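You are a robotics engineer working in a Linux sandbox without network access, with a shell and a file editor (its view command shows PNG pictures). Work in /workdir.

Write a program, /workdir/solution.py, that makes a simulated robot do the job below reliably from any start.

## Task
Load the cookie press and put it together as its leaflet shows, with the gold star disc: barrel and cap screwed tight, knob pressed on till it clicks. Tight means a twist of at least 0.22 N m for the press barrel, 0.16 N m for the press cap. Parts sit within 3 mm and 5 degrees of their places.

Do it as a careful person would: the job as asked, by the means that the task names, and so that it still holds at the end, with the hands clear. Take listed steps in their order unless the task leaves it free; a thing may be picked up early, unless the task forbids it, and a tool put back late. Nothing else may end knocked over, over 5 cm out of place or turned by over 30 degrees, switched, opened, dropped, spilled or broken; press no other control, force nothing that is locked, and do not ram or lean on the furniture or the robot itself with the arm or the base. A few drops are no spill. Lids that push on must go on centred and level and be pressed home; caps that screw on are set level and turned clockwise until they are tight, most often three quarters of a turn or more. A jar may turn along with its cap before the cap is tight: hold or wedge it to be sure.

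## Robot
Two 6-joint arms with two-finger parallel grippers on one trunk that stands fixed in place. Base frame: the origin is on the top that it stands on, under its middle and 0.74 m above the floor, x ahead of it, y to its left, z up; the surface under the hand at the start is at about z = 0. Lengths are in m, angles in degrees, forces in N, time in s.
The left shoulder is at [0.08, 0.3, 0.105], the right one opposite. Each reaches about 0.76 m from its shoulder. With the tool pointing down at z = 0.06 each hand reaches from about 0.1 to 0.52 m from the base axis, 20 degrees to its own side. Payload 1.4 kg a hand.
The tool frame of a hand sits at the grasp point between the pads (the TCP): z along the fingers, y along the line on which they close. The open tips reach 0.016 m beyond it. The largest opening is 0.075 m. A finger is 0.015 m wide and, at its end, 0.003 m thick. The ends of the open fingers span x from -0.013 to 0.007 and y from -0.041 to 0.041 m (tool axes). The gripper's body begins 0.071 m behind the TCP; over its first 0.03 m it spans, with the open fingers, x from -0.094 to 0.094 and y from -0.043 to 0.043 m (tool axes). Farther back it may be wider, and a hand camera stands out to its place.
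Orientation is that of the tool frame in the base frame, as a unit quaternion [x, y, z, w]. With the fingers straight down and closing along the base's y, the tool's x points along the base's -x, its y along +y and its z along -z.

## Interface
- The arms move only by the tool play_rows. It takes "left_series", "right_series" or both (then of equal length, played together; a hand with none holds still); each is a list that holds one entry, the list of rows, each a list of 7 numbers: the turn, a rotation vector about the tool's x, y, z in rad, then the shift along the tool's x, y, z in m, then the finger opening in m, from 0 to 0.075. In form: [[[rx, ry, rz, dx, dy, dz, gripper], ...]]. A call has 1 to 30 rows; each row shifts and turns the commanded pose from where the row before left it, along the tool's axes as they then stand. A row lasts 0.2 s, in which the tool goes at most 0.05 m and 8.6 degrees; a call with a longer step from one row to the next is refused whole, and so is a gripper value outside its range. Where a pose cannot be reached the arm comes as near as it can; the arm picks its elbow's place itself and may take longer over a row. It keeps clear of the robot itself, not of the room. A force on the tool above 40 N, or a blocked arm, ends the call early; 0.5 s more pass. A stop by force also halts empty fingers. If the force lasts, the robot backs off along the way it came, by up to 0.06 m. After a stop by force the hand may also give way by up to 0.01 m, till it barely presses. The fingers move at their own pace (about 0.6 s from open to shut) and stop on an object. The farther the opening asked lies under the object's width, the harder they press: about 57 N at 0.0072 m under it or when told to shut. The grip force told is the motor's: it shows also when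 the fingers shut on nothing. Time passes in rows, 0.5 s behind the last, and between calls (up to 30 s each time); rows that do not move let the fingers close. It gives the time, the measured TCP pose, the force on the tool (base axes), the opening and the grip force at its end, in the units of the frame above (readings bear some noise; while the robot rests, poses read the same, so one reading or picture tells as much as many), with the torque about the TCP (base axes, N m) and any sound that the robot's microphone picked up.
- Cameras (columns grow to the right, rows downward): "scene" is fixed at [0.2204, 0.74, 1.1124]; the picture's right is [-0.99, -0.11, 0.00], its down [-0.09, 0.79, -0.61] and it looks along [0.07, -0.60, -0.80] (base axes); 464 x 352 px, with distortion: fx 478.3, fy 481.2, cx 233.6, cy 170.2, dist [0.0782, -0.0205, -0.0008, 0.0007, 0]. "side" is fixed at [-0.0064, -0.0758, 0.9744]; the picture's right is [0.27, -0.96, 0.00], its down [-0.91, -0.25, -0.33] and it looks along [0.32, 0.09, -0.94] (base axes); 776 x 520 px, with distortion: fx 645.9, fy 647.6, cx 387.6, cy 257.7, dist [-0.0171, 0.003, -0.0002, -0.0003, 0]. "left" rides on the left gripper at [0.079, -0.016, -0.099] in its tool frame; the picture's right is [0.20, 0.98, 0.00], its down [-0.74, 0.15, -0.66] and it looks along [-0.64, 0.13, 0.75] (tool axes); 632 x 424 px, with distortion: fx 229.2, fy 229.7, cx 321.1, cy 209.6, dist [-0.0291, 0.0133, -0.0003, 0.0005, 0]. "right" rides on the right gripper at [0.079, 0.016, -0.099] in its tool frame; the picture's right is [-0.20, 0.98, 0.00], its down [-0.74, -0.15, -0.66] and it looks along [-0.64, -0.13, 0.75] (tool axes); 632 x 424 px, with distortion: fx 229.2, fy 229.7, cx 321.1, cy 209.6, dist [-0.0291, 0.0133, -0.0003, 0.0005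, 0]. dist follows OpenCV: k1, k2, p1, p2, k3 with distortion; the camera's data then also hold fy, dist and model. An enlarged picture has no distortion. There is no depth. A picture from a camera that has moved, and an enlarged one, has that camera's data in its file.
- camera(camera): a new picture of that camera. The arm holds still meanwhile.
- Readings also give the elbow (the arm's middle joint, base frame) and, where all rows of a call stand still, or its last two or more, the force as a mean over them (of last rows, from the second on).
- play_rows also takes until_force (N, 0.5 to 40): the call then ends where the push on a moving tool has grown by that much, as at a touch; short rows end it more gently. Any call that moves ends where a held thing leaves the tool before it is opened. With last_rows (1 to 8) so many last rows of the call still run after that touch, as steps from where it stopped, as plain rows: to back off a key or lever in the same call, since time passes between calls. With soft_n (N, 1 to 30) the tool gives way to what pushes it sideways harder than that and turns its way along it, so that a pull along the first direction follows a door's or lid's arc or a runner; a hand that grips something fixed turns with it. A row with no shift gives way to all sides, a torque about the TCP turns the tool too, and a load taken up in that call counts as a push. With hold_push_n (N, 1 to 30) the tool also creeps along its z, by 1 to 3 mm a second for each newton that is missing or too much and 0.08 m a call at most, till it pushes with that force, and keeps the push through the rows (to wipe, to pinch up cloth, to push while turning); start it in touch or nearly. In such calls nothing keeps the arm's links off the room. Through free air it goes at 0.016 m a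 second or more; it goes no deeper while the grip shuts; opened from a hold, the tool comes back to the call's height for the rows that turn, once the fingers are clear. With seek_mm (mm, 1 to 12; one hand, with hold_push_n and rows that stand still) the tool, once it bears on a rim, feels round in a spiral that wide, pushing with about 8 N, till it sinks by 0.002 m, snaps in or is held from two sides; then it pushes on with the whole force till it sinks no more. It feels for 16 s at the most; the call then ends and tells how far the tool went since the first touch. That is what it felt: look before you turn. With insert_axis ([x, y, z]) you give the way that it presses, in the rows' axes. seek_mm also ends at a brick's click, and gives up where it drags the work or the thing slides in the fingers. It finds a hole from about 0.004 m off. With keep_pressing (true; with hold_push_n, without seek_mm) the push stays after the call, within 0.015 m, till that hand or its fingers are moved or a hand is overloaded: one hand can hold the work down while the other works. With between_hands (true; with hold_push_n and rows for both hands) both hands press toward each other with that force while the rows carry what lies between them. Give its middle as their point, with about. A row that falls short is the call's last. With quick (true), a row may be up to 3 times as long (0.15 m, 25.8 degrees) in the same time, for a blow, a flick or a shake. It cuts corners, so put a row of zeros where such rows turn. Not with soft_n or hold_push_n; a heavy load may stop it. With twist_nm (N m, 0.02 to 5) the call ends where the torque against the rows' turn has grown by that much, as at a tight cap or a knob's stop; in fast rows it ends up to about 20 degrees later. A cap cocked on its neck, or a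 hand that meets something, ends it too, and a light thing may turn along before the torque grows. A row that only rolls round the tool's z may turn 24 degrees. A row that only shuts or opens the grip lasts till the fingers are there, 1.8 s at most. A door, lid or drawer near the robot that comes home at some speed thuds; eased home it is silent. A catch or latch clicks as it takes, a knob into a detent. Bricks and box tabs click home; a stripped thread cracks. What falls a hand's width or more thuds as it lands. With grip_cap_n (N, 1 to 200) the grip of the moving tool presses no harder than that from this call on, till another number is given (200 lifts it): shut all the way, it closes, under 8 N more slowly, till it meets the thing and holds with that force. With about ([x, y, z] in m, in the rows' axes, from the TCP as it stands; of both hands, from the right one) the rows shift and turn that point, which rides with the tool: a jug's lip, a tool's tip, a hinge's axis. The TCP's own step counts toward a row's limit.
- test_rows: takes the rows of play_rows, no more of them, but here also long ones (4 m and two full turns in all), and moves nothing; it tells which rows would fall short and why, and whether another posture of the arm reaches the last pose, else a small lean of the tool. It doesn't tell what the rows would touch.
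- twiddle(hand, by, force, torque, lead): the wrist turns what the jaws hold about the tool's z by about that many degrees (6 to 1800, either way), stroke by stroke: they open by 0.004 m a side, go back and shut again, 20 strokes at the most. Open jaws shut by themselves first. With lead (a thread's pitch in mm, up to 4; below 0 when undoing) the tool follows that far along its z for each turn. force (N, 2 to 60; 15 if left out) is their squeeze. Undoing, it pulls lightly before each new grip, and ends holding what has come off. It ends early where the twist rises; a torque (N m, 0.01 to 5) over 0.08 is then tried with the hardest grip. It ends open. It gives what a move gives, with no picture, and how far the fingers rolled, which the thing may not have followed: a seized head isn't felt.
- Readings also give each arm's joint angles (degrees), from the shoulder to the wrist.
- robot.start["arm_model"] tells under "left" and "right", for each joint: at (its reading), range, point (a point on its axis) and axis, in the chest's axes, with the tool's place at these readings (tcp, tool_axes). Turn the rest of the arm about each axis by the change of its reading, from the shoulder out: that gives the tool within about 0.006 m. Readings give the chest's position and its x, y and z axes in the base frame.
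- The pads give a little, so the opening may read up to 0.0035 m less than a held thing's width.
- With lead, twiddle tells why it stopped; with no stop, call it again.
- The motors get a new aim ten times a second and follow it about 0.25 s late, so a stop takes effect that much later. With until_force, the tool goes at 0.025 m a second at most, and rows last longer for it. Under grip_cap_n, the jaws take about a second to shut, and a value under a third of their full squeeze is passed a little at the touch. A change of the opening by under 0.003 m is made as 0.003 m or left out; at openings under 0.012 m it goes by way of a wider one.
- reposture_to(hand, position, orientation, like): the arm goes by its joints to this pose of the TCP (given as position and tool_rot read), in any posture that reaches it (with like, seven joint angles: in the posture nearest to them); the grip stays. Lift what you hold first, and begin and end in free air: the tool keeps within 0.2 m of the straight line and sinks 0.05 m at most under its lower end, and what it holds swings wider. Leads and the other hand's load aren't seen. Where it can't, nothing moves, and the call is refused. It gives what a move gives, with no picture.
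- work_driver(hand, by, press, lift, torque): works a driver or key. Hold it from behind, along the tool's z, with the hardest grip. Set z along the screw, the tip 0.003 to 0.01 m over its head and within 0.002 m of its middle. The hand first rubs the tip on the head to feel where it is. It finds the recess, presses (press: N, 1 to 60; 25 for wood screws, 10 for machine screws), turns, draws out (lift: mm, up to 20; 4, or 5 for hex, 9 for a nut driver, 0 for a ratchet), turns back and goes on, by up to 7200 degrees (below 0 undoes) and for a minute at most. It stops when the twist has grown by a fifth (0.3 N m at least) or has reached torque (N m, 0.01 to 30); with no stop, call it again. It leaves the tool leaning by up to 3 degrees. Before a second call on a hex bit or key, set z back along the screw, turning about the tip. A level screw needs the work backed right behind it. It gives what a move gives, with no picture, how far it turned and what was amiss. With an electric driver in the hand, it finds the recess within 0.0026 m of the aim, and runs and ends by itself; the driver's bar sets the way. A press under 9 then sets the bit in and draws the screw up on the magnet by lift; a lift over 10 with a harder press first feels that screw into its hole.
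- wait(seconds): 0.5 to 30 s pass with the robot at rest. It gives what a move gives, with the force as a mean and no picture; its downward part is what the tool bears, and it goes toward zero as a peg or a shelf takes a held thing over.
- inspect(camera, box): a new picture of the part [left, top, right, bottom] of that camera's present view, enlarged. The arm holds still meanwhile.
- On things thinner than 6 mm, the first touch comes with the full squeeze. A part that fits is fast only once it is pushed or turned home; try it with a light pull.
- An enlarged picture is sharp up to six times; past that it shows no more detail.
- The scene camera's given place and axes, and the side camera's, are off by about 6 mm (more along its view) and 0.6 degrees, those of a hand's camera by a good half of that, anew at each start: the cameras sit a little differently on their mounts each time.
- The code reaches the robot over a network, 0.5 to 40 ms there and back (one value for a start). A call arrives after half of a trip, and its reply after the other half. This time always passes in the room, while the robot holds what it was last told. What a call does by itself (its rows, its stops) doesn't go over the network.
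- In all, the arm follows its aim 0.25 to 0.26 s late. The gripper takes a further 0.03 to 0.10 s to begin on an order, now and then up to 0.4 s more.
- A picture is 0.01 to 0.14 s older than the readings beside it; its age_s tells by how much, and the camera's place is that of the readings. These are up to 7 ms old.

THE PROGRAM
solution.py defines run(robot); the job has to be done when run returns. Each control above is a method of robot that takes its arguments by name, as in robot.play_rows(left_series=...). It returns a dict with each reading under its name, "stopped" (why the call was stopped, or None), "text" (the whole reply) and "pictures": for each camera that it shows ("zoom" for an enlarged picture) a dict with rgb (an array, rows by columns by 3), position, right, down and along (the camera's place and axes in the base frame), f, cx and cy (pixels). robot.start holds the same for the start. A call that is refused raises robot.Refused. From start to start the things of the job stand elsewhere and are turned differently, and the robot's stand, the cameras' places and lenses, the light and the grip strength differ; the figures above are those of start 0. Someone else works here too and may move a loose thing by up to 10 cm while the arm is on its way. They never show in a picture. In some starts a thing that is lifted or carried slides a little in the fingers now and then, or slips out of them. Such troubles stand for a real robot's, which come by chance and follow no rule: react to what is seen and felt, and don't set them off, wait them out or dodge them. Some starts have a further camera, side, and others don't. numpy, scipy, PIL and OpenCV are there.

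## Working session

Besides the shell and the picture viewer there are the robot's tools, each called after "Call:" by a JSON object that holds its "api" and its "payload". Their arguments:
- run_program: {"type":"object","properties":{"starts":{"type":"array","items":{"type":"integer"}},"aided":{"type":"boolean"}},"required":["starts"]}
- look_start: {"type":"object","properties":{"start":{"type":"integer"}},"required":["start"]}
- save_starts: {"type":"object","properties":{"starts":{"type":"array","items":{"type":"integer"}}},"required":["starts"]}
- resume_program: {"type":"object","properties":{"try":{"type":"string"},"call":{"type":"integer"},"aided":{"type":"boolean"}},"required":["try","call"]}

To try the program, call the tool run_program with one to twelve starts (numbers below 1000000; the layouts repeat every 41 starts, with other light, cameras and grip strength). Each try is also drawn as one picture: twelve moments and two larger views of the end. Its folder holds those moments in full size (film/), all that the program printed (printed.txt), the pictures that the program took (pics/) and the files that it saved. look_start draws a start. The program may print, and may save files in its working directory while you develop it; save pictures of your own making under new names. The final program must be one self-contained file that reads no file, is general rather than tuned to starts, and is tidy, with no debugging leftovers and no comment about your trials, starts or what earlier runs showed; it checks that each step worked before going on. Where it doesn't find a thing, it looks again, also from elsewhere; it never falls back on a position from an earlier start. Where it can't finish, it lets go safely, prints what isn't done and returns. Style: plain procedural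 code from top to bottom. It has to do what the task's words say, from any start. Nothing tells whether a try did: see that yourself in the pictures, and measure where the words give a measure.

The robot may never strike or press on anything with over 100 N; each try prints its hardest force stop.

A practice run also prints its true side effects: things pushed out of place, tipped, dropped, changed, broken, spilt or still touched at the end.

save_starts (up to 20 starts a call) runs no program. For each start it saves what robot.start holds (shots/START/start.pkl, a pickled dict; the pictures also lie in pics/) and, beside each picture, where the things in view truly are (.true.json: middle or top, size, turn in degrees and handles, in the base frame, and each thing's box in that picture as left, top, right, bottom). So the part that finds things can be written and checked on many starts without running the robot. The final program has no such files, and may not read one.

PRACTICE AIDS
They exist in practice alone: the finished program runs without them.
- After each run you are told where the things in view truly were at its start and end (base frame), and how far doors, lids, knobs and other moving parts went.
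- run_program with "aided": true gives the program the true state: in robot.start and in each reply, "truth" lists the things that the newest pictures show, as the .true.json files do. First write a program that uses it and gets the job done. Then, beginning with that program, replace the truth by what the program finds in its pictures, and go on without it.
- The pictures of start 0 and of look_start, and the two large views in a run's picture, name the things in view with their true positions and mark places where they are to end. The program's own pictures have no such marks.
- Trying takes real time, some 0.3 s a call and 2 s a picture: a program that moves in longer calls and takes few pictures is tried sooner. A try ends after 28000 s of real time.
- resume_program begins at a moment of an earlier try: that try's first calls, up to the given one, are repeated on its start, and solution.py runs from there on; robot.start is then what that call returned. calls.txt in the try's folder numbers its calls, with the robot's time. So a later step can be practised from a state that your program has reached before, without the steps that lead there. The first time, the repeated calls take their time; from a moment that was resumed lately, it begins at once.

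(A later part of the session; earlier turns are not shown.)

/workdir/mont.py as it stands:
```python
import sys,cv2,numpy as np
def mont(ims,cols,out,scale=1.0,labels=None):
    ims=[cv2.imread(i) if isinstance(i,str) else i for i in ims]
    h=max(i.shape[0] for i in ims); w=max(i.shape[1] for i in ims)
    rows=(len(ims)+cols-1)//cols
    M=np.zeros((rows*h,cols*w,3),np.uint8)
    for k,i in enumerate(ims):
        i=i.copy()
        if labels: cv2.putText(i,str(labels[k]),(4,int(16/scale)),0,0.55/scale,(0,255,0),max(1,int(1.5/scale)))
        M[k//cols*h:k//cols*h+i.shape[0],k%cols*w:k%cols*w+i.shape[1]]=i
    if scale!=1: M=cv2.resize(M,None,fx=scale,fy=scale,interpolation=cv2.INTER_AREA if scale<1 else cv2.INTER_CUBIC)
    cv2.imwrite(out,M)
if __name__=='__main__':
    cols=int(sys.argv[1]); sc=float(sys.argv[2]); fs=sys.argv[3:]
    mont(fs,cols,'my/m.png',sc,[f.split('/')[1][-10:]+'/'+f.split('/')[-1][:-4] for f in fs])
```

```bash
cd /workdir && cat src/e_act.py src/h_run.py src/x_dev.py src/y_run.py mk.sh
```

```text
# ---------------------------------------------------------------- picking up and putting down

# For each part: the heights at which it may be gripped, its width there, and the squeeze in N.
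GRIPS = {
    "gold disc": ((8.5, 10), 45.6, 20),
    "barrel": ((92, 80, 68), 47.3, 60),
    "brown dough": ((22, 20, 15), 39, 20),
    "cream dough": ((22, 20, 15), 39, 20),
    "pink dough": ((22, 20, 15), 39, 20),
    "plunger": ((58, 48, 32), 11, 30),
    "cap": ((12, 14, 4), 56.9, 60),
    "collar": ((12, 14), 26, 20),
    "knob": ((20, 22, 24, 17), 38, 50),
}
SOFT = ("brown dough", "cream dough", "pink dough")  # these are squashed by 4 mm and no more
EITHER_WAY_UP = (*SOFT, "gold disc", "collar")
PAD = 8.0          # from the tool's origin to the middle of the pads
NARROWER = 8.0     # in a tight place the fingers open this much less
STAND_OFF = 45.0   # how far back the hand stands to look before and after it grips
ROLLS = np.arange(0.0, 360.0, 10.0)
# With a positive lean the camera sees past the held part's side, down to where it is to go.
FITTING_LEANS = np.array([10, 17, 24, 31, 38, 45])
ALL_LEANS = np.r_[-66, -59, -52, -45, -38, -30, -20, -10, 0, FITTING_LEANS, 52, 60, 68]
SIDEWAYS_LEANS = np.outer([-1, 1], [75, 90, 105, 120, 128, 134, 139, 144, 150]).ravel()


def opening_for(name):
    return min(75.0, GRIPS[name][1] + 18)


def grasp_poses(height, leans, cant=0):
    """The tool in a part's frame, with the pads at this height and leaning about their line."""
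    return shift(height * Z) @ spin(X, cant) @ spin(Y, 180.0 - leans) @ shift(-PAD * Z)


def posture_costs(hand, stages, gap, overlap=0):
    """What it costs to pass through these tool poses, listed stage by stage; infinite if it can't."""
    joints = joints_for(hand, np.array(stages))
    slack = np.minimum(joint_room(joints), np.nan_to_num(joints[..., 2]) - 30).min(axis=0)
    costs = np.full(slack.shape, np.inf)
    usable = slack > 4
    if usable.any():
        joints = joints[:, usable]
        room = room_around(hand, joints, gap).min(axis=0)
        awkward = ((joints[0] - [0, 20, 90, 55, 0, 0]) / [120, 70, 90, 110, 70, 130]) ** 2
        costs[usable] = np.where(room.min(axis=-1) > -overlap, np.exp(-room / 6).sum(axis=-1) / 2
                                 + 8 / slack[usable] + awkward.sum(axis=-1), np.inf)
    return costs


def plan_grasp(name, goal_stages, goal_costs, leans, overlap=0):
    """The best hand, pose and grasp for taking a part to one of these goals, or None.
    In a tight place the hand may use up some of its spare room, and take the knob at a slant."""
    poses = [above_table(name, places[name])]
    if name in EITHER_WAY_UP:
        poses.append(poses[0] @ shift(LENGTH[name] * Z) @ spin(X, 180))
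        poses = [pose for pose in poses if axis_of(pose)[2] > -0.5]
    poses = np.concatenate([pose @ spin(Z, ROLLS) for pose in poses])
    cants = (0, -14, 14) if overlap and name == "knob" else (0,)
    best, plan = np.inf, None
    for hand, (rank, height), cant in product(job["free"], enumerate(GRIPS[name][0]), cants):
        grasps = grasp_poses(height, leans, cant)
        tools = poses @ grasps[:, None]
        stages = [tools, tools @ shift(-STAND_OFF * Z), shift(STAND_OFF * Z) @ tools]
        picks = posture_costs(hand, stages, opening_for(name) - NARROWER * (overlap > 0), overlap)
        picks += 6 * tools[..., 2, 1] ** 2 + job["failures"] * job["random"].uniform(0, 1.5, picks.shape)
        possible = np.isfinite(picks).any(axis=1)
        if possible.any():
            grasps, picks = grasps[possible], picks[possible]
            stages = [goals @ grasps[:, None] for goals in goal_stages]
            puts = posture_costs(hand, [*stages, stages[0] @ shift(-STAND_OFF * Z)], opening_for(name))
            puts += goal_costs + 6 * stages[0][..., 2, 1] ** 2
            costs = picks.min(axis=1) + puts.min(axis=1) + rank
            costs += ((leans[possible].clip(-70, 70) - 22) / 40) ** 2
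            k = costs.argmin()
            if costs[k] < best:
                best, plan = costs[k], (hand, poses[picks[k].argmin()], grasps[k])
    print("  plan", name, plan and (plan[0], joints_for(plan[0], plan[1] @ plan[2]).round().tolist(), round(atan(plan[2][0, 2], -plan[2][2, 2])), round(origin(plan[2], PAD)[2])), round(best, 1), overlap)  # DEV
    return plan


def nearest_like(pose, reference):
    """The same pose of a round part, rolled about its axis to be as near the reference as can be."""
    return shift(origin(pose)) @ swing(axis_of(reference), axis_of(pose)) @ shift(-origin(reference)) @ reference


def search(name):
    """Find a part again: from where the busy hand is, then from the views over the table."""
    last = origin(places.get(name, tool_pose(job["busy"]))) * [1, 1, 0]
    views = [(hand, posture(hand, view)) for hand in job["free"] for view in VIEWS]
    eyes = [true_links(hand, joints)[3] @ MOUNT[hand] @ spin(X, 20) for hand, joints in views]
    order = np.argsort([angle_between(axis_of(eye), last - origin(eye)) + norm(last - origin(eye)) / 8
                        for eye in eyes])
    best, best_rating = None, 0.0
    for hand, joints in [(job["busy"], None)] + [views[k] for k in order]:
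        if joints is not None:
            if clearance(hand, joints, arms[hand]["gap"]) < 15:
                continue
            travel(hand, joints)
        for pose, rating in detect(without_leaflet(overview(hand)), name):
            if rating > best_rating and is_resting(name, pose) and not is_taken(name, pose):
                best, best_rating = pose, rating
        if best_rating > 0.62:
            break
    if best is None:
        raise Trouble(f"the {name} is nowhere to be seen")
    places[name] = above_table(name, best)
    print("  found", name, origin(best), axis_of(best), round(best_rating, 2))  # DEV


def fits_gap(hand, name):
    return abs(arms[hand]["gap"] + 1.5 - GRIPS[name][1]) < 4.5


def look_at_held(hand, spread):
    """Measure how the part sits in the fingers; it is trouble if it no longer does."""
    name, grasp = arms[hand]["held"]
    tool, width = tool_pose(hand), GRIPS[name][1]
    if fits_gap(hand, name):
        picture = close_up(hand, origin(tool @ grasp, LENGTH[name] / 2), np.hypot(RADIUS[name], LENGTH[name] / 2) + 10)
        if name in SOFT:
            picture["eye"] = tool @ np.diag([1, width / (arms[hand]["gap"] + 0.7), 1, 1]) @ inv(tool) @ picture["eye"]
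        for distance, angle in (spread, (5, 12)):
            pose, rating = fit_shape(picture, alone(name), tool @ grasp, (distance, angle))
            if rating < 0.55 or norm(origin(inv(tool) @ pose) - origin(grasp)) > 1: print("  held", name, round(rating, 2), origin(inv(tool) @ pose), axis_of(inv(tool) @ pose), "was", origin(grasp), "gap %.1f" % arms[hand]["gap"])  # DEV
            if rating > 0.5:
                arms[hand]["held"] = name, nearest_like(inv(tool) @ pose, grasp)
                return held_pose(hand)
    raise Trouble(f"the {name} is not in the fingers")


def held_pose(hand):
    return tool_pose(hand) @ arms[hand]["held"][1]


def squeeze(hand, name):
    """Shut the fingers on a part; on dough in small steps, since a long one overshoots and dents it."""
    width, force = GRIPS[name][1:]
    for opening in (width + 2.6, width - 0.7, width - 4) if name in SOFT else (0,):
        set_fingers(hand, opening, force)


def grip(hand, name):
    squeeze(hand, name)
    if not fits_gap(hand, name):
        raise Trouble(f"the fingers have not closed on the {name}")
    arms[hand]["held"] = name, inv(tool_pose(hand)) @ places.pop(name)


def take(name, hand, pose, grasp):
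    """Grip a part as planned; False if it is no longer where the plan had it."""
    travel(hand, joints_for(hand, pose @ grasp @ shift(-STAND_OFF * Z)))
    is_tight = clearance(hand, joints_for(hand, pose @ grasp), opening_for(name)) < -0.2
    set_fingers(hand, opening_for(name) - NARROWER * is_tight)
    for spread, distance in (((4, 6), 24), ((2, 3), 0)):
        seen, rating = look_closely(hand, alone(name), pose, spread)
        print("  see", name, round(rating, 2), origin(seen) - origin(pose), round(angle_between(axis_of(seen), axis_of(pose)), 1))  # DEV
        if rating < 0.48:
            draw_back(hand, 25)
            search(name)
            return False
        places[name] = seen = nearest_like(seen, pose)
        if norm(origin(seen) - origin(pose)) > 12 or angle_between(axis_of(seen), axis_of(pose)) > 12:
            return False
        pose = seen
        slide(hand, pose @ grasp @ shift(-distance * Z), 1.0 + distance / 24, 6)
    grip(hand, name)
    return True


def lift(hand):
    slide(hand, shift(STAND_OFF * Z) @ tool_pose(hand), 5)
    look_at_held(hand, (2, 5))


def draw_back(hand, distance=STAND_OFF):
    """Move the hand back along its fingers, by this much or as far as the arm reaches."""
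    goals = tool_pose(hand) @ shift(-np.linspace(distance, 0, 6)[:, None] * Z)
    slide(hand, goals[np.argmax(joint_room(joints_for(hand, goals)) > -1)], 5)
    zero_strain(hand)


def release(hand):
    name = arms[hand]["held"][0]
    width, force = GRIPS[name][1:]
    relax(hand)
    places[name], arms[hand]["held"] = held_pose(hand), None
    set_fingers(hand, width + 3, force)
    set_fingers(hand, opening_for(name))
    if name in SOFT and arms[hand]["gap"] < width + 4:  # the tips have caught inside the barrel
        squeeze(hand, name)
        slide(hand, shift(6 * Z) @ tool_pose(hand), 2)
        set_fingers(hand, opening_for(name))


def lower(hand, start, depth, make_up=0):
    """Go gently straight down from a pose, by this much or till it bears; how far it got.
    Friction holds the hand back a little, which so many further steps of 1 mm may make up for."""
    depths = np.linspace(0, depth, int(depth / 2) + 2)[1:]
    legs = np.split(depths, range(3, len(depths), 3)) + [np.array([depth + 1 + k]) for k in range(make_up)]
    lead = 0.6 * (arms[hand]["command"] - arms[hand]["joints"])  # the share that isn't friction
    for leg in legs:
        stopped = drive(hand, joints_for(hand, shift(-leg[:, None] * Z) @ start) + lead, 3)
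        if stopped:
            raise Trouble(f"the {hand} hand was stopped on its way down: {stopped}")
        reached = origin(start)[2] - origin(tool_pose(hand))[2]
        if leg[-1] - reached > 6 or reached > depth - 0.7:
            break
    print("  lower %.1f" % depth, origin(tool_pose(hand)) - origin(start), load_at(hand, origin(start)), "%.1f" % (leg[-1] - depth))  # DEV
    return reached


def free_spots(name, near):
    """For each hand, a few places on the bare table with room about them; what it costs to use them."""
    spots = np.array([(x, y, 5.0) for x in range(160, 480, 20) for y in range(-420, 440, 20)])
    room = room_at(spots) - RADIUS[name]
    way = norm((spots - near)[:, :2], axis=1)
    costs = 6 * np.exp(-room / 25) + way / 300 + 3 * (way < 60) + job["random"].uniform(0, 0.3, len(spots))
    costs += 6 * np.exp(-(norm(spots - origin(places["foot"]), axis=1) / 110) ** 2)
    costs[(room < 12) | (spots[:, 0] < 260) & (abs(abs(spots[:, 1]) - 300) < 120)] = np.inf
    reach = {hand: ((norm(spots - base_of(hand), axis=1) - 320) / 120) ** 2 for hand in HANDS}
    if name == "knob":  # the right hand fits it, while the left arm is at the press
        costs += np.maximum(spots[:, 1] - origin(places["foot"])[1], 0) / 50
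        reach["left"] = np.maximum(reach["left"], reach["right"])
    chosen = {}
    for count, hand in enumerate(job["free"], 1):
        own = costs + reach[hand]
        for k in np.argsort(own):
            if len(chosen) < 5 * count and all(norm(spots[k] - spots[other]) > 60 for other in chosen):
                chosen[k] = own[k]
    return spots[list(chosen)] * [1, 1, 0], np.array(list(chosen.values()))


def table_goals(name, pose, upright):
    """Poses for a part on free spots, upright or lying so that it can be stood up next; their costs."""
    spots, costs = free_spots(name, origin(pose))
    tilts = (0,) if upright else (-92, 92)
    if name == "knob":  # it rights itself from a slant, and can lie on its stem or on its rim
        tilts = (0, -18, 18) if upright else (-64, 64, -101, 101)
    turns = np.concatenate([spin(Z, ROLLS[::2 if tilt else 1]) @ spin(Y, tilt) for tilt in tilts])
    turns = turns @ shift(-LENGTH[name] / 2 * Z)
    goals = shift(spots)[:, None] @ shift(-lowest_point(name, turns)[:, None] * Z) @ turns
    costs = costs[:, None] - 10 * axis_of(turns)[:, 2]
    if not upright:
        grasps = spin(Z, [0, 180]) @ grasp_poses(GRIPS[name][0][0], np.array([-59, 59]))[:, None]
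        tools = goals @ grasps.reshape(-1, 1, 1, 4, 4)
        costs = costs + np.min([posture_costs(hand, [tools, tools @ shift(-STAND_OFF * Z)], opening_for(name))
                                for hand in job["free"]], axis=(0, 1)).clip(0, 20)
    return goals.reshape(-1, 4, 4), costs.ravel()


def carry(hand, stages, costs):
    """Bring the held part to the first stage of the best of these goals; the index of that goal."""
    name, grasp = arms[hand]["held"]
    tools = [poses @ inv(grasp) for poses in stages]
    arms[hand]["held"] = None
    costs = costs + posture_costs(hand, [*tools, tools[1] @ shift(-STAND_OFF * Z)], opening_for(name), 4)
    arms[hand]["held"] = name, grasp
    best = np.argmin(costs + 6 * tools[1][:, 2, 1] ** 2)
    if np.isinf(costs[best]):
        raise Trouble(f"the {hand} hand has no way to set the {name} down")
    travel(hand, joints_for(hand, tools[0][best]))
    return best


def put_down(hand):
    """Set the held part down on a free spot of the table, and see where it has come to rest."""
    name = arms[hand]["held"][0]
    goals, costs = map(np.concatenate, zip(*(table_goals(name, held_pose(hand), upright) for upright in (True, False))))
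    goal = goals[carry(hand, [shift(STAND_OFF * Z) @ goals, shift(2 * Z) @ goals], costs)]
    look_at_held(hand, (2, 4))
    start = shift(6 * Z) @ goal @ inv(arms[hand]["held"][1])
    slide(hand, start, 2, 8)
    lower(hand, start, 12)
    release(hand)
    draw_back(hand)
    places[name], rating = look_closely(hand, alone(name), places[name], (4, 10))
    print("  stood", name, round(rating, 2), origin(places[name]), axis_of(places[name]))  # DEV
    if rating < (0.48 if name == "barrel" else 0.55):
        search(name)


def plan_move(name):
    """A grasp that takes a part to a free spot: upright or, where none can do that, on its side."""
    for overlap in (0, 1, 4, 8, 12):
        for upright, leans in ((True, ALL_LEANS), (False, SIDEWAYS_LEANS)):
            goals, costs = table_goals(name, places[name], upright)
            plan = plan_grasp(name, [shift(2 * Z) @ goals, shift(STAND_OFF * Z) @ goals], costs, leans, overlap)
            if plan:
                return plan
    raise Trouble(f"no hand can take the {name}")


def stand_up(name):
    hand, pose, grasp = plan_move(name)
    if take(name, hand, pose, grasp):
        lift(hand)
        put_down(hand)


# ---------------------------------------------------------------- the job

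def get_clear(hand, name):
    """Open the fingers and draw back or, with the part still in them, lift it off the press."""
    relax(hand)
    if arms[hand]["held"] and name not in job["stack"] and attempt(look_at_held, hand, (3, 8)):
        seat, mouth = STEPS[name][:2]
        bottom = origin(inv(places["foot"]) @ held_pose(hand))
        if name in TWISTS and norm(bottom[:2]) < 5 and bottom[2] < seat + THREAD + 2:
            add_to_press(name)  # its thread has caught, and it would take the press along
        else:
            if is_at_press(hand) and bottom[2] < mouth + 15:
                slide(hand, shift((mouth + 22 - bottom[2]) * Z) @ tool_pose(hand), 5)
            return
    arms[hand]["held"] = None
    set_fingers(hand, max(opening_for(name), arms[hand]["opening"]))
    if clearance(hand, arms[hand]["joints"], arms[hand]["gap"]) < 20:
        draw_back(hand)


def is_at_press(hand):
    return norm((origin(tool_pose(hand)) - origin(places["foot"]))[:2]) < 80


def find_press():
    search("foot")
    set_press(places["foot"])


def check_press(hand):
    """Make sure of where the press stands, and search for it if it has been moved."""
    shape = (CAP,) if "cap" in job["stack"] else (MOUTH,) if "barrel" in job["stack"] else (FOOT,)
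    if attempt(look_at_press, hand, shape, 5):
        return True
    find_press()
    return False


def visit_press(hand):
    for _ in range(2):
        view = cheapest(*approaches(hand, extent(tuple(job["stack"].items()))[1] + 10, (17, 24, 31, 38), (0,)))
        travel(hand, joints_for(hand, places["foot"] @ view @ shift(-STAND_OFF * Z)))
        if check_press(hand):
            return
    raise Trouble("the press is lost from sight")


def recover(name):
    """After trouble, get back to empty hands and see what has become of the press and the part."""
    hand = job["busy"]
    was_at_press = is_at_press(hand)
    attempt(get_clear, hand, name)
    if job["free"] != HANDS:
        attempt(let_go_of_rod)
    if arms[hand]["held"]:
        put_down(hand)
    if was_at_press:
        visit_press(hand)
        if name not in places and gets_seated(hand, name):
            add_to_press(name)
            if name == "knob":  # it sits on the pin, but has not clicked
                del job["stack"][name]


def fit(name):
    """Do one step of the leaflet, trying again after trouble; whether it is done."""
    step = fit_knob if name == "knob" else fit_screwed if name in TWISTS else fit_loose
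    for job["failures"] in range(6):
        if not any(arms[hand]["held"] for hand in HANDS) and attempt(step, name):
            return True
        attempt(recover, name)
        if name in job["stack"] and name not in TWISTS:
            return True
    return False


def let_go(hand):
    """Lower what the hand holds till it bears on something, and open the fingers."""
    relax(hand)
    lower(hand, tool_pose(hand), max(lowest_point(arms[hand]["held"][0], held_pose(hand)), 0) + 4)
    release(hand)
    draw_back(hand)


def park(hand):
    if arms[hand]["held"]:
        attempt(let_go, hand)
    job["busy"], arms[hand]["post"] = hand, posture(hand, PARKED)
    travel(hand, arms[hand]["post"])


def run(robot):
    begin(robot)
    to_do = list(STEPS)
    if attempt(survey) and ("foot" in places or attempt(find_press)):
        set_press(places["foot"])
        mark("surveyed")  # DEV
        while to_do and fit(to_do[0]):
            mark(to_do[0])  # DEV
            to_do.pop(0)
    for hand in sorted(HANDS, key=lambda hand: hand != job["busy"]):
        attempt(park, hand)
    print("not done: " + ", ".join(to_do) if to_do else "the cookie press is loaded and put together")


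# ---- development only
import pickle, time, traceback
np.set_printoptions(precision=2, suppress=True, linewidth=200)
LOG = {"pics": [], "plays": [], "marks": []}
CALLS = [0]
import builtins
DEVLOG = open('dev.txt', 'w')
def print(*a):
    builtins.print(*a, file=DEVLOG, flush=True)
    if not str(a[0]).startswith((' ', '==')): builtins.print('[%d]' % CALLS[0], *a)
class Spy:
    def __init__(s, r): s.r = r; s.start = r.start; s.Refused = r.Refused
    def __getattr__(s, k):
        f = getattr(s.r, k)
        def g(**kw):
            CALLS[0] += 1; r = f(**kw)
            if k == 'inspect':
                z = r['pictures']['zoom']; h = kw['camera']
                LOG['pics'].append(dict(call=CALLS[0], hand=h, box=kw['box'], q=arms[h]['joints'], gap=arms[h]['gap'], f=z['f'], cx=z['cx'], cy=z['cy'], tag=job.get('tag'), foot=places.get('foot'), held=arms[h]['held'], truth=r.get('truth'), by=[f.name for f in traceback.extract_stack()[-7:-1]]))
            else:
                LOG['plays'].append((CALLS[0], k, kw, {a: b for a, b in r.items() if a != 'pictures'}))
                if r.get('stopped') or r.get('heard') or 'short' in r.get('text', '') and k != 'test_rows': print('  [%d] %s | %s' % (CALLS[0], r.get('stopped'), notes(r)))
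            return r
        return g
def mark(tag):
    job['tag'] = tag
    st = pickle.dumps(({k: v for k, v in job.items() if k not in ('robot', 'reply')}, arms, places))
    LOG['marks'].append((CALLS[0], tag, st)); print('== call', CALLS[0], tag, 'cpu %.0f' % time.process_time())
def dump(): pickle.dump(LOG, open('log.pkl', 'wb'))
def restore(robot, run, tag):
    L = pickle.load(open('/workdir/runs/%s/log.pkl' % run, 'rb')); c, _, st = [m for m in L['marks'] if m[1] == tag][-1]
    j, a, p = pickle.loads(st); begin(Spy(robot)); job.update(j); [arms[h].update(a[h]) for h in HANDS]; places.update(p); job['stack'] = dict(job['stack']); CALLS[0] = c; take_readings(robot.start)
def show(hand, tag=''):
    r = job['reply']; T = tool_pose(hand)
    print('   ', tag, 'tcp', origin(T).round(1), 'Fz', r[hand + '_ft_force'][2], 'Mz', r[hand + '_wrist_torque'][2], 'load', load_at(hand, origin(T, PAD)), notes(r))
def peek(point, half=22, cam='scene'):
    p = job['robot'].r.start['pictures'].get(cam) if 'pictures' in job['robot'].r.start else None
    c = dict(scene=([220.4, 740, 1112.4], [-0.99, -0.11, 0], [-0.09, 0.79, -0.61], [0.07, -0.6, -0.8], 479, 233.6, 170.2), side=([-6.4, -75.8, 974.4], [.27, -.96, 0], [-.91, -.25, -.33], [.32, .09, -.94], 646, 387.6, 257.7))[cam]
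    d = np.array(point) - c[0]; z = d @ c[3]; u, v = c[5] + c[4] * (d @ c[1]) / z, c[6] + c[4] * (d @ c[2]) / z
    CALLS[0] += 1; z = job['robot'].r.inspect(camera=cam, box=[int(u - 1.4 * half), int(v - half), int(u + 1.4 * half), int(v + half)])['pictures']['zoom']
    cv2.imwrite('peek%04d.png' % CALLS[0], z['rgb'][:, :, ::-1])
def notes(r): return ' / '.join(l for l in r['text'].split('\n') if not l.startswith(('time:', 'left_', 'right_', 'chest')) and 'joints allow' not in l)[:260]
real_run = run
def run(robot):
    try: real_run(Spy(robot))
    except Exception: print(traceback.format_exc()[-700:])
    mark('end'); dump()
cat src/[a-w]_*.py src/x_dev.py ${1:-src/y_run.py} > solution.py; python3 -m py_compile solution.py
```

```bash
cd /workdir && cat src/f_build.py src/g_knob.py; cat off.py
```

```text
# ---------------------------------------------------------------- building the press

LIFT = 19.0  # the plunger is held this far off the dough while the knob is pressed on
FOOT, MOUTH, CAP, COLLAR, ROD = ("foot", 0), ("mouth", 117), ("cap", 119), ("collar", 135), ("rod", 148)
# The leaflet's steps: the height of each part's seat, the height at which it first meets the
# press, and the pieces of the press that it is aimed by.
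STEPS = {
    "gold disc": (20, 34, (FOOT,)),
    "barrel": (24, 34, (FOOT,)),
    "brown dough": (24, 129, (MOUTH,)),
    "cream dough": (48, 129, (MOUTH,)),
    "pink dough": (72, 129, (MOUTH,)),
    "plunger": (96, 129, (MOUTH,)),
    "cap": (119, 179, (MOUTH, ROD)),
    "collar": (135, 179, (CAP, ROD)),
    "knob": (168, 179 + LIFT, (CAP, COLLAR, ("rod", 148 + LIFT))),
}
DROPPED_IN = ("gold disc", *SOFT)        # the fingers can't follow these into the bore
TWISTS = {"barrel": 0.22, "cap": 0.16}   # N m
THREAD = 6.0                             # a screwed part first rests this far above its seat
# A part comes down this far beyond the place that the camera sees it over.
DRIFTS = {**dict.fromkeys(SOFT, 1.7), "plunger": -1.1, "cap": 0.9, "collar": -1.0, "knob": 0.9}
TIP_CORNERS = np.array([(-7, 0, 16), (7, 0, 16)])


def set_press(pose):
    for name, height in job["stack"].items():
        places[name] = shift(origin(pose) + height * Z)


def picture_of_press(hand, shape, spread):
    low, high, radius = extent(shape)
    size = np.hypot(radius, (high - low) / 2) + 2 * spread + 4
    picture = close_up(hand, origin(places["foot"], (low + high) / 2), size)
    if picture is None:
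        raise Trouble("the press is out of view")
    if arms[hand]["held"]:
        rings = [(r * cos(turn), r * sin(turn), z)
                 for r, z, edge in SECTIONS[arms[hand]["held"][0]] for turn in range(0, 360, 20)]
        cover(picture, apply(held_pose(hand), np.array(rings)))
    return picture


def fit_rod(picture, shape, press):
    """The press's pose as its rod has it, which may stand a little aside or, if held up, too low."""
    press, is_held_up = facing(press, picture["eye"])[0], shape[-1] != ROD
    offsets = np.array([(0, y, z) for y in np.arange(-4, 4.1, 0.25)
                        for z in np.arange(-7 if is_held_up else -1, 1.1, 0.5)])
    poses = press @ shift(offsets)
    ratings = rate_poses(picture, shape, poses, max(picture["focal"] / 300, 1.2), 1.0, shape[-1:])
    best = poses[np.argmax(ratings - ((offsets / [1, 25, 40]) ** 2).sum(axis=1))]
    return polish(picture, shape[-1:], best, best, (0.5, 0.2), (2, 1.2))[0]


def look_at_press(hand, shape, spread, least=0.38):
    """Measure the pose of the press from some pieces of it; a rod among them has the last word."""
    picture, high = picture_of_press(hand, shape, spread), extent(shape)[1]
    body = tuple(piece for piece in shape if piece[0] != "rod")
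    press, rating = fit_shape(picture, body, places["foot"], (spread, 0.7))
    print("  press", shape[0][0], round(rating, 2), origin(press), np.degrees(axis_of(press)[:2]))  # DEV
    if rating < least:
        raise Trouble("the press is not where it was")
    set_press(shift(origin(press, high) - high * Z))
    return press if body == shape else fit_rod(picture, shape, press)


def aim(hand, name, level, tolerance, spread, beyond=0.0):
    """Bring the held part over the axis of the press, or so far beyond it as the camera sees it."""
    shape = STEPS[name][2]
    top = extent(shape)[1]
    for _ in range(6):
        held = look_at_held(hand, (1, 1.5))
        press = look_at_press(hand, shape, spread, 0.3 if name == "barrel" else 0.38)
        axis = unit(axis_of(press) + Z)
        away = unit((origin(held) - origin(eye_pose(hand))) * [1, 1, 0])
        target = origin(press, top) + (level - top) * axis + beyond * away
        error, tilt = target - origin(held), angle_between(axis_of(held), axis)
        print("  aim", level, error, round(tilt, 2)); LOG.setdefault("aims", []).append((CALLS[0], name, level, held, press, axis, away, top))  # DEV
        goal = shift(target) @ swing(axis_of(held), axis) @ shift(-origin(held)) @ tool_pose(hand)
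        if norm(error[:2]) < tolerance and abs(error[2]) < 2 * tolerance and tilt < tolerance:
            break
        slide(hand, goal, 0.8 * tolerance)
        spread = 1.5
    return goal


def stages_for(name):
    """The poses that a part passes through over the press, for each way round that it may be."""
    seat, mouth = STEPS[name][:2]
    lowest = mouth + 3 if name in DROPPED_IN else seat + (LIFT if name == "knob" else 2)
    goals = shift(origin(places["foot"], lowest)) @ spin(Z, ROLLS)
    turned = [goals @ spin(Z, -80)] if name in TWISTS else []
    return [shift((mouth + 22 - lowest) * Z) @ goals, goals, *turned]


def plan_fitting(name):
    """A grasp with which a part can go straight onto the press, or None."""
    if name not in places:
        search(name)
    upward = axis_of(places[name])[2]
    if (abs(upward) if name in EITHER_WAY_UP else upward) < 0.75:
        return None
    hovers, goals, *turned = stages_for(name)
    return plan_grasp(name, [goals, hovers, *turned], 0, FITTING_LEANS)


def take_for_fitting(name):
    """Grip a part so that it can be fitted, standing it up first if need be; the hand."""
    for _ in range(7):
        plan = plan_fitting(name)
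        if plan is None:
            stand_up(name)
        elif take(name, *plan):
            return plan[0]
    raise Trouble(f"the {name} could not be picked up")


def finger_reach(hand):
    """The height, on the held part's axis, of the lowest corner of the fingers."""
    return apply(inv(arms[hand]["held"][1]), TIP_CORNERS)[:, 2].min()


def feel_for_pin(hand, level):
    """Rub the knob round on the pin's top, ever harder sideways; whether the tool sinks to this level."""
    joints, point = arms[hand]["joints"], origin(held_pose(hand))
    for first in range(0, 1440, 180):
        turns = first + np.arange(0, 180, 30)
        forces = [(1 + turn / 500) * np.array([cos(turn), sin(turn), 0]) - 3.5 * Z for turn in turns]
        stopped = drive(hand, [pushing(hand, joints, point, force) for force in forces], 6)
        print("  feel", first, origin(held_pose(hand)) - point)  # DEV
        if stopped or origin(tool_pose(hand))[2] < level or norm((origin(held_pose(hand)) - point)[:2]) > 8:
            break
    relax(hand)
    return origin(tool_pose(hand))[2] < level + 1 and norm((origin(held_pose(hand)) - point)[:2]) < 7.5


def set_on(name):
    """Fetch a part and lower it into or onto the press; the hand, which still holds it."""
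    seat, mouth, shape = STEPS[name]
    hand = take_for_fitting(name)
    lift(hand)
    carry(hand, stages_for(name)[:2], 0)
    aim(hand, name, mouth + 14, 2.0, 4)
    for beyond in np.array([0.0, 0.0, -1.3, 1.3, -2.6, 2.6]) - DRIFTS.get(name, 0):
        level = mouth + 3 + max(-finger_reach(hand), 0)
        start = aim(hand, name, level, 1.2 if name in DROPPED_IN else 0.9, 1.5, beyond)
        if name in DROPPED_IN:
            way = level - mouth - (3.5 if name in SOFT else 1.5) + finger_reach(hand)
            is_in = lower(hand, start, way, make_up=4) > way - 3
        else:
            way = level - seat - THREAD * (name in TWISTS) - LIFT * (name == "knob")
            is_in = lower(hand, start, way + 4) > way - 5
        if name in SOFT and norm((origin(tool_pose(hand)) - origin(start))[:2]) > 1.9:
            is_in = False  # dough that rubs on the mouth turns in the fingers, and would jam
        if name == "barrel":
            held = look_at_held(hand, (1, 1.5))
            is_in = origin(inv(look_at_press(hand, shape, 1.0, 0)) @ held)[2] < mouth - 2
        if name == "knob" and not is_in:
            is_in = feel_for_pin(hand, origin(start)[2] - way + 5)
        if is_in:
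            return hand
        slide(hand, shift((origin(start) - origin(tool_pose(hand)) + 3) * Z) @ tool_pose(hand), 3)
    raise Trouble(f"the {name} won't go in")


def shows_hole(picture, press):
    """Whether the dark hole in the foot shows, which the disc would cover."""
    ring = apply(press, np.array([(13 * cos(turn), 13 * sin(turn), 24) for turn in range(0, 360, 10)]))
    reddish, bluish, level = np.median(arms[picture["hand"]]["wood"], axis=0)
    red = np.median(pixel_values(colour_logs(picture)[0], project(picture, ring), 0))
    print("  hole %.2f" % (red - level - reddish))  # DEV
    return red < level + reddish - 0.7


def height_over_seat(hand, name):
    """How far a part stands above its seat on the press; infinite if it isn't seen there."""
    part = ((name, STEPS[name][0]),)
    rest = tuple(piece for piece in job["stack"].items() if piece[0] != name)
    picture = picture_of_press(hand, rest + part, 2)
    press = fit_shape(picture, rest + part, places["foot"], (3, 0.7))[0]
    highest = 5 if name == "gold disc" else 8  # any higher, the foot's rim would pass for the disc's
    offsets = np.array([(0, y, z) for y in np.arange(-2, 2.1, 0.5) for z in np.arange(-8, highest + 0.1, 0.5)])
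    poses, width = press @ shift(offsets), max(picture["focal"] / 300, 1.2)
    below, above = (rate_poses(picture, rest + part, poses, width, 1.5, pieces) for pieces in (rest, part))
    print("  height", name, origin(press), "rest %.2f %.2f" % (below.max(), np.median(below)), offsets[below.argmax()][1:], "part %.2f %.2f" % (above.max(), np.median(above)), offsets[above.argmax()][1:])  # DEV
    if above.max() < 0.45 or name == "gold disc" and (above.max() < 0.6 or shows_hole(picture, press)):
        return np.inf
    return (offsets[above.argmax()] - offsets[below.argmax()])[2]


def is_seated(hand, name):
    """Whether a part that has left the fingers is in its place; else note if it lies askew on top."""
    seat, mouth = STEPS[name][:2]
    places.pop(name, None)
    if -4.5 < height_over_seat(hand, name) < 4.5 + THREAD * (name in TWISTS):
        return True
    top = min(mouth, 179)
    guesses = places["foot"] @ shift(np.linspace(max(seat + 8, top - 40), top, 5)[:, None] * Z)
    picture = close_up(hand, origin(guesses[2], LENGTH[name] / 2), LENGTH[name] / 2 + 55)
    if picture:
        pose, rating = fit_shape(picture, alone(name), guesses, (6, 15))
        print("  askew", name, round(rating, 2), origin(pose), axis_of(pose), has_paint(picture, name, pose))  # DEV
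        if name == "gold disc":  # it mirrors the room, so its slant has to tell and not its paint
            is_askew = rating > 0.55 and abs(axis_of(pose)[2]) < cos(17)
        else:
            is_askew = rating > 0.6 and has_paint(picture, name, pose) > 0.25 and origin(pose)[2] > seat + 6
        if is_askew:
            places[name] = pose
    return False


def nudge(hand, name):
    """With shut fingers, stroke a part that lies aslant in the mouth: dough tips upright toward its
    high side, and the disc slides off the rim toward its low side."""
    pose = places.pop(name)
    axis = axis_of(pose) * np.sign(axis_of(pose)[2])
    uphill = unit(Z - axis[2] * axis)
    touch = origin(pose, LENGTH[name] / 2) + (LENGTH[name] * axis + RADIUS[name] * uphill) / 2
    stroke = unit(uphill * [1, 1, 0]) * (9 if name in SOFT else -9)
    set_fingers(hand, 0, 20)
    tool = tool_pose(hand)
    tips = apply(tool, TIP_CORNERS)
    start = shift(touch + 8 * Z - tips[tips[:, 2].argmin()]) @ tool
    slide(hand, shift(6 * Z) @ start, 2, 8)
    slide(hand, start, 1, 8)
    lower(hand, start, 12)
    drive(hand, [joints_for(hand, shift(stroke - 13 * Z) @ start)], 2)
    print("  nudged", origin(tool_pose(hand)) - origin(start), load_at(hand, touch))  # DEV
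    relax(hand)
    slide(hand, shift(6 * Z) @ start, 3)
    slide(hand, tool, 3)
    set_fingers(hand, opening_for(name))


def gets_seated(hand, name):
    """Whether a part that has left the fingers is in its place, if need be after a few nudges."""
    for nudges in range(5):
        if is_seated(hand, name):
            return True
        if nudges == 4 or name not in places or name not in DROPPED_IN:
            return False
        nudge(hand, name)


def add_to_press(name):
    job["stack"][name] = STEPS[name][0]
    set_press(places["foot"])


def fit_loose(name):
    """Set a part in. If it isn't seen in its seat, it may have ended up elsewhere."""
    hand = set_on(name)
    release(hand)
    draw_back(hand)
    if not gets_seated(hand, name) and (name in places or attempt(search, name)):
        raise Trouble(f"the {name} is not in its seat")
    add_to_press(name)


# ---------------------------------------------------------------- screwing

def arc(hand, tool, centre, way, push):
    """Commands that carry the tool round an upright axis, pushing down, as far as there is room."""
    turns = spin(Z, way * np.arange(0.0, 131, 5))
    path = joints_for(hand, shift(centre) @ turns @ shift(-centre) @ tool)
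    least = np.clip(joint_room(path[0]) - 0.5, -1, 3)
    path = path[np.cumprod(joint_room(path) > least) > 0]
    if len(path) == 0:
        raise Trouble(f"the {hand} arm has no room to turn")
    body = len(UPPER_BALLS) + len(FORE_BALLS) + len(WRIST_BALLS) + len(PALM_BALLS) + 1
    room = room_around(hand, path, 75)[:, :body].min(axis=1)
    commands = np.array([pushing(hand, joints, centre, -push * Z) for joints in path])
    usable = (joint_room(commands) > least) & (room > min(room[0] - 1, 0))
    return commands[:max(np.cumprod(usable).sum(), 1)]


def turn_stroke(hand, push, enough):
    """Turn the held part clockwise till the arm's reach ends, the twist is enough or the foot
    starts to wander; the twist reached. The push keeps the foot from turning along."""
    centre = origin(tool_pose(hand), PAD)
    path = arc(hand, tool_pose(hand), centre, -1, push)
    twists = [0.0]
    while len(path):
        count = 4 if twists[-1] < 0.12 else 2
        stopped = drive(hand, path[:count], 6)
        if stopped == "out of reach":
            break
        if stopped:
            raise Trouble(f"the turn was stopped: {stopped}")
        path, pads = path[count:], origin(tool_pose(hand), PAD)
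        twists.append((job["reply"][hand + "_wrist_torque"][2] - load_at(hand, pads)[5] - 0.05) / 2)
        if min(twists[-2:]) > enough or twists[-1] > enough + 0.15 or norm((pads - centre)[:2]) > 9:
            break
    print("  stroke", push, len(path), np.array(twists[1:]), origin(tool_pose(hand), PAD) - centre)  # DEV
    return max(min(twists[-2:]), twists[-1] - 0.15)


def regrip(hand, name, grasp):
    """Swing the open hand back round a part on the press and grip it anew."""
    top = origin(places[name], LENGTH[name])
    upright = nearest_like(shift(top - LENGTH[name] * Z), tool_pose(hand) @ inv(grasp))
    back = arc(hand, upright @ grasp, top, 1, 0)
    drive(hand, back[:max(len(back) - 1, 1)], 10)
    zero_strain(hand)
    pose, rating = look_closely(hand, alone(name), upright, (2, 2))
    print("  regrip", round(rating, 2), origin(pose))  # DEV
    if rating < 0.45:
        raise Trouble(f"the {name} is not where it was let go")
    bottom = origin(pose, LENGTH[name]) - LENGTH[name] * Z
    set_press(shift([*bottom[:2], origin(places["foot"])[2]]))
    places[name] = nearest_like(shift(bottom), tool_pose(hand) @ inv(grasp))
    slide(hand, places[name] @ grasp, 1)
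    grip(hand, name)
    relax(hand)


def fit_screwed(name):
    """Set a part on, unless it is on already, and turn it stroke by stroke till it is tight."""
    hand = take_for_fitting(name) if name in job["stack"] else set_on(name)
    job["stack"][name] = STEPS[name][0]
    grasp, push, enough = inv(arms[hand]["held"][1]), 18, TWISTS[name] + 0.14
    for stroke in range(14):
        twist = turn_stroke(hand, push, enough)
        release(hand)
        set_fingers(hand, 75)
        if twist > TWISTS[name] + 0.04 or stroke > 5:
            set_press(shift([*origin(places[name], LENGTH[name])[:2], origin(places["foot"])[2]]))
            if height_over_seat(hand, name) < 2.6:
                if twist > enough or push >= 26 and twist > TWISTS[name] + 0.04:
                    draw_back(hand)
                    return
                push = min(push + 4, 30)
        regrip(hand, name, grasp)
    raise Trouble(f"the {name} does not get tight")


# ---------------------------------------------------------------- the knob

PINCH_HEIGHT, PIN_HEIGHT, KNOB_HEIGHT = 158.5, 178.0, 188.0 + LIFT
PIN_LEANS = (24, 31, 38, 45, 52)


def approaches(hand, height, leans, rises):
    """Poses, in the frame of the press, for taking hold of its axis at this height; their costs."""
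    grasps = (spin(Z, ROLLS) @ grasp_poses(height, np.array(leans))[:, None]).reshape(-1, 4, 4)
    tools = places["foot"] @ grasps
    stages = [shift(rise * Z) @ tools @ shift(-back * Z) for rise in rises for back in (0, STAND_OFF)]
    return grasps, posture_costs(hand, stages, 36) + job["failures"] * job["random"].uniform(0, 0.3, len(tools))


def cheapest(grasps, costs):
    if np.isinf(costs.min()):
        raise Trouble("there is no way to get at the press")
    return grasps[costs.argmin()]


def plan_pinch():
    """The left hand's hold on the rod that leaves the right hand the most room for pin and knob."""
    pinches, costs = approaches("left", PINCH_HEIGHT, (82, 90), (0,))
    for k in np.flatnonzero(np.isfinite(costs)):
        arms["left"]["post"] = joints_for("left", places["foot"] @ pinches[k])
        costs[k] += approaches("right", PIN_HEIGHT, PIN_LEANS, (0, LIFT))[1].min()
        costs[k] += 2 * approaches("right", KNOB_HEIGHT, (31, 38), (0, 33))[1].min()
    arms["left"]["post"] = posture("left", PARKED)
    return cheapest(pinches, costs)


def close_in(hand, grasp, shape, width, force):
    """Bring the fingers to a pose in the frame of the press, looking on the way, and shut them."""
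    for distance in (22, 0):
        look_at_press(hand, shape, 3)
        slide(hand, places["foot"] @ grasp @ shift(-distance * Z), 1.0, 6)
    set_fingers(hand, 0, force)
    if not -4 < arms[hand]["gap"] - width < 4:
        raise Trouble(f"the plunger is not in the {hand} hand's fingers")


def hold_plunger_up(pinch):
    """The right hand lifts the plunger by its pin, and the left pinches the rod above the collar."""
    pin = cheapest(*approaches("right", PIN_HEIGHT, PIN_LEANS, (0, LIFT)))
    arms["left"]["post"] = joints_for("left", places["foot"] @ pinch @ shift(-STAND_OFF * Z))
    travel("left", arms["left"]["post"])
    travel("right", joints_for("right", places["foot"] @ pin @ shift(-STAND_OFF * Z)))
    set_fingers("right", 30)
    close_in("right", pin, (CAP, COLLAR, ROD), 7.5, 30)
    slide("right", shift(LIFT * Z) @ tool_pose("right"), 1.0, 5)
    close_in("left", pinch, (CAP,), 10.8, 200)
    relax("left")
    arms["left"]["post"], job["free"] = arms["left"]["joints"], ("right",)
    job["stack"]["plunger"] += LIFT
    set_press(places["foot"])
    relax("right")
    set_fingers("right", 30)
    draw_back("right")


def let_go_of_rod():
    relax("left")
    set_fingers("left", 36)
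    arms["left"]["post"], job["free"] = posture("left", PARKED), HANDS
    job["stack"]["plunger"] = STEPS["plunger"][0]
    draw_back("left")


def press_home(hand):
    """Push the held knob down, harder and harder, till it is heard to click."""
    joints, point = arms[hand]["joints"], origin(held_pose(hand))
    for force in range(4, 40, 3):
        stopped = drive(hand, [pushing(hand, joints, point, -force * Z)], 3)
        if any(sound in str(job["reply"].get("heard")) for sound in ("snap", "click")):
            print("  click at", force, load_at(hand, point))  # DEV
            relax(hand)
            return
        if stopped:
            break
    raise Trouble("the knob did not click")


def fit_knob(name):
    """Pressing the knob on would crush the dough, so the left hand takes the push off the plunger."""
    for _ in range(6):
        set_fingers("left", 36)
        pinch = plan_pinch()
        if name not in places:
            search(name)
        arms["left"]["post"], job["free"] = joints_for("left", places["foot"] @ pinch), ("right",)
        is_ready = origin(places[name])[2] < 100 and plan_fitting(name) is not None
        if is_ready:
            break
        arms["left"]["post"], job["free"] = posture("left", PARKED), HANDS
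        stand_up(name)
    else:
        raise Trouble("the right hand can't get at the knob")
    hold_plunger_up(pinch)
    press_home(set_on(name))
    job["stack"][name] = STEPS[name][0]
    let_go_of_rod()
    lower("right", tool_pose("right"), LIFT)
    release("right")
    draw_back("right")
    if not abs(height_over_seat("right", name)) < 3.5:
        print("the knob clicked, but is not seen at its height")
# offline harness: fake robot that serves pictures from a collected survey
import os; os.environ['OMP_NUM_THREADS']='1'; os.environ['OPENBLAS_NUM_THREADS']='1'
import pickle,glob,sys,time,re
for f in sorted(glob.glob('/workdir/src/[a-w]_*.py')): exec(compile(open(f).read(),f,'exec'))
from mont import mont
cv2.setNumThreads(1)
np.set_printoptions(precision=2,suppress=True,linewidth=200)
TRUTH=pickle.load(open('/workdir/truth.pkl','rb'))
TRUTH[7]['plunger knob']=TRUTH[7].get('plunger knob')
TRUTH[23]['cookie press leaflet']=dict(centre=[.502,-.195,.133],yaw=-91,tilt=0)
TN={'foot':'cookie press foot','gold disc':'gold star disc','silver disc':'silver sun disc','black disc':'black cross disc','barrel':'press barrel','brown dough':'brown dough round','cream dough':'cream dough round','pink dough':'pink dough round','plunger':'press plunger','cap':'press cap','collar':'orange stop collar','knob':'plunger knob'}
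DATA={int(re.findall(r'start(\d+)',d)[0]):d for d in glob.glob('/workdir/runs/01[01]_start*/')}
class Fake:
    def __init__(s,n):
        s.L=pickle.load(open(DATA[n]+'log.pkl','rb')); s.F=sorted(glob.glob(DATA[n]+'pics/*zoom.png')); s.n=0
    def at(s,h,tag):
        s.i=[i for i,l in enumerate(s.L) if l['hand']==h and l['tag']==tag][0]; l=s.L[s.i]; arms[h].update(joints=l['q'],gap=l['gap']); s.mos=None
    def fing(s,h,g):
        s.i=[i for i,l in enumerate(s.L) if l['hand']==h and l['tag']=='fing'][(75,30,0).index(g)]; l=s.L[s.i]; arms[h].update(joints=l['q'],gap=l['gap'])
    def im(s,i): return cv2.imread(s.F[i])[:,:,::-1]
    def warp(s,i,f,cx,cy,size):
        l=s.L[i]; k=f/l['f']; M=np.array([[k,0,cx-k*l['cx']],[0,k,cy-k*l['cy']]])
        im=np.float32(s.im(i)); return cv2.warpAffine(im,M,size,flags=cv2.INTER_CUBIC,borderMode=cv2.BORDER_REPLICATE),cv2.warpAffine(np.ones(im.shape[:2],np.float32),M,size,borderValue=0)
    def inspect(s,camera,box):
        l=s.L[s.i]; s.n+=1
        if list(box)==l['box']: return {'pictures':{'zoom':dict(rgb=s.im(s.i),f=l['f'],cx=l['cx'],cy=l['cy'])}}
        if s.mos is None:
            g=(450,642,416,(1264,842)); w,_=s.warp(s.i,*g); acc=w*1e-3; ws=1e-3
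            for k in range(1,5):
                t,m=s.warp(s.i+k,*g); m=m[...,None]; t=t*((w*m).sum((0,1))/(t*m).sum((0,1))); acc=acc+t*m; ws=ws+m
            s.mos=acc/ws
        w,h=box[2]-box[0],box[3]-box[1]; k=min(632/w,424/h,3.5); f=229*k; cx=(321-box[0])*k; cy=(210-box[1])*k; z=f/450
        im=cv2.warpAffine(s.mos,np.array([[z,0,cx-z*642],[0,z,cy-z*416]]),(int(w*k),int(h*k)),flags=cv2.INTER_CUBIC,borderMode=cv2.BORDER_REPLICATE)
        return {'pictures':{'zoom':dict(rgb=np.uint8(np.clip(im,0,255)),f=f,cx=cx,cy=cy)}}
def set_fingers(h,g,force=0): job['robot'].fing(h,g)
def begin(n):
    pass
    job.clear(); places.clear(); job.update(robot=Fake(n),random=np.random.default_rng(0),sightings=[],leaflet=None,boards=[],stack={'foot':0})
    for h in HANDS: arms[h]=dict(opening=75,error=USUAL_ERROR.copy(),mount=MOUNT[h],held=None,wood=[])
    for h in HANDS: calibrate_mount(h)
def draw(pic,shape,pose,im=None,col=(0,255,0)):
    im=np.uint8(pic['rgb'][:,:,::-1]).copy() if im is None else im
    pose,out,up=facing(pose,pic['eye']); P,T,v=contour(shape,float(out),float(up),2.0)
    for p in project(pic,apply(pose,P[v])):
        if abs(p).max()<5000: cv2.circle(im,(int(p[0]*16),int(p[1]*16)),12,col,-1,cv2.LINE_AA,4)
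    return im
def tmid(n,name):
    t=TRUTH[n].get(TN[name]); return None if t is None else np.array(t['centre'])*1000
class Run:
    """the log of a real run"""
    def __init__(s,d):
        s.d=glob.glob(f'/workdir/runs/{d}/')[0]; L=pickle.load(open(s.d+'log.pkl','rb')); s.pics,s.plays,s.marks=L['pics'],L['plays'],L['marks']; s.F=sorted(glob.glob(s.d+'pics/*zoom.png'),key=lambda f:int(os.path.basename(f).split('_')[0])); s.F=s.F[len(s.F)-len(s.pics):]; s.n=int(re.findall(r'start(\d+)',s.d)[0])%41
    def state(s,k):
        j,a,p=pickle.loads(s.marks[k][2]); job.clear(); job.update(j,robot=s); arms.update(a); places.clear(); places.update(p)
    def inspect(s,camera,box):
        l=s.pics[s.i]; return {'pictures':{'zoom':dict(rgb=cv2.imread(s.F[s.i])[:,:,::-1],f=l['f'],cx=l['cx'],cy=l['cy'])}}
    def pic(s,i):
        s.i=i; l=s.pics[i]; arms[l['hand']].update(joints=l['q'],gap=l['gap'])
        return overview(l['hand']) if l['box']==list(WHOLE_VIEW) else take_picture(l['hand'])
    def wides(s): return [i for i,l in enumerate(s.pics) if l['box']==list(WHOLE_VIEW)]
def pose_of(r,h):
    T=shift(1000*np.array(r[h+'_position'])); T[:3,:3]=Rotation.from_quat(r[h+'_tool_rot']).as_matrix(); return T
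def jac(h,q):
    T=links(h,q)[3]; Ts=links(h,q+1e-3*np.eye(6))[3]
    return np.c_[(origin(Ts)-origin(T))/1000,np.radians(turn_of(Ts@inv(T)))].T/np.radians(1e-3)
def scat(x,y,label='',w=220,h=180):
    im=np.full((h,w,3),255,np.uint8); ok=np.isfinite(x)&np.isfinite(y); x,y=x[ok],y[ok]; a,b=abs(x).max()*1.1+1e-9,abs(y).max()*1.1+1e-9
    cv2.line(im,(0,h//2),(w,h//2),(200,)*3); cv2.line(im,(w//2,0),(w//2,h),(200,)*3); cv2.rectangle(im,(0,0),(w,h),(0,0,0))
    for k,(u,v) in enumerate(zip(x,y)): cv2.circle(im,(int(w/2*(1+u/a)),int(h/2*(1-v/b))),2,(int(255*(1-k/len(x))),0,int(255*k/len(x))),-1)
    cv2.putText(im,'%s x%.2f y%.2f'%(label,a,b),(3,12),0,0.4,(0,0,0)); return im
def scene(n):
    """places from the truth, with the press built up to the collar"""
    job.clear(); places.clear(); T=TRUTH[n]; job.update(free=HANDS,random=np.random.default_rng(0),boards=[],failures=0,busy=None,stack={'foot':0,'barrel':24,'plunger':96,'cap':119,'collar':135})
    for h in HANDS: arms[h]=dict(opening=75,gap=75,error=USUAL_ERROR.copy(),mount=MOUNT[h],held=None,post=posture(h,PARKED),joints=posture(h,PARKED))
    t=T['cookie press leaflet']; job['leaflet']=shift(np.array(t['centre'])*[1000,1000,0])@spin(Z,t['yaw']+90)@shift(-96.5*X)@spin(Y,28)
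    for b in ('dough board','press parts board'):
        if T.get(b): job['boards'].append(shift(np.array(T[b]['centre'])*[1000,1000,0])@spin(Z,T[b]['yaw']+90))
    for k in ('silver disc','black disc','knob','foot'):
        if tmid(n,k) is not None: places[k]=shift(tmid(n,k)-LENGTH[k]/2*Z)
    set_press(places['foot'])
```

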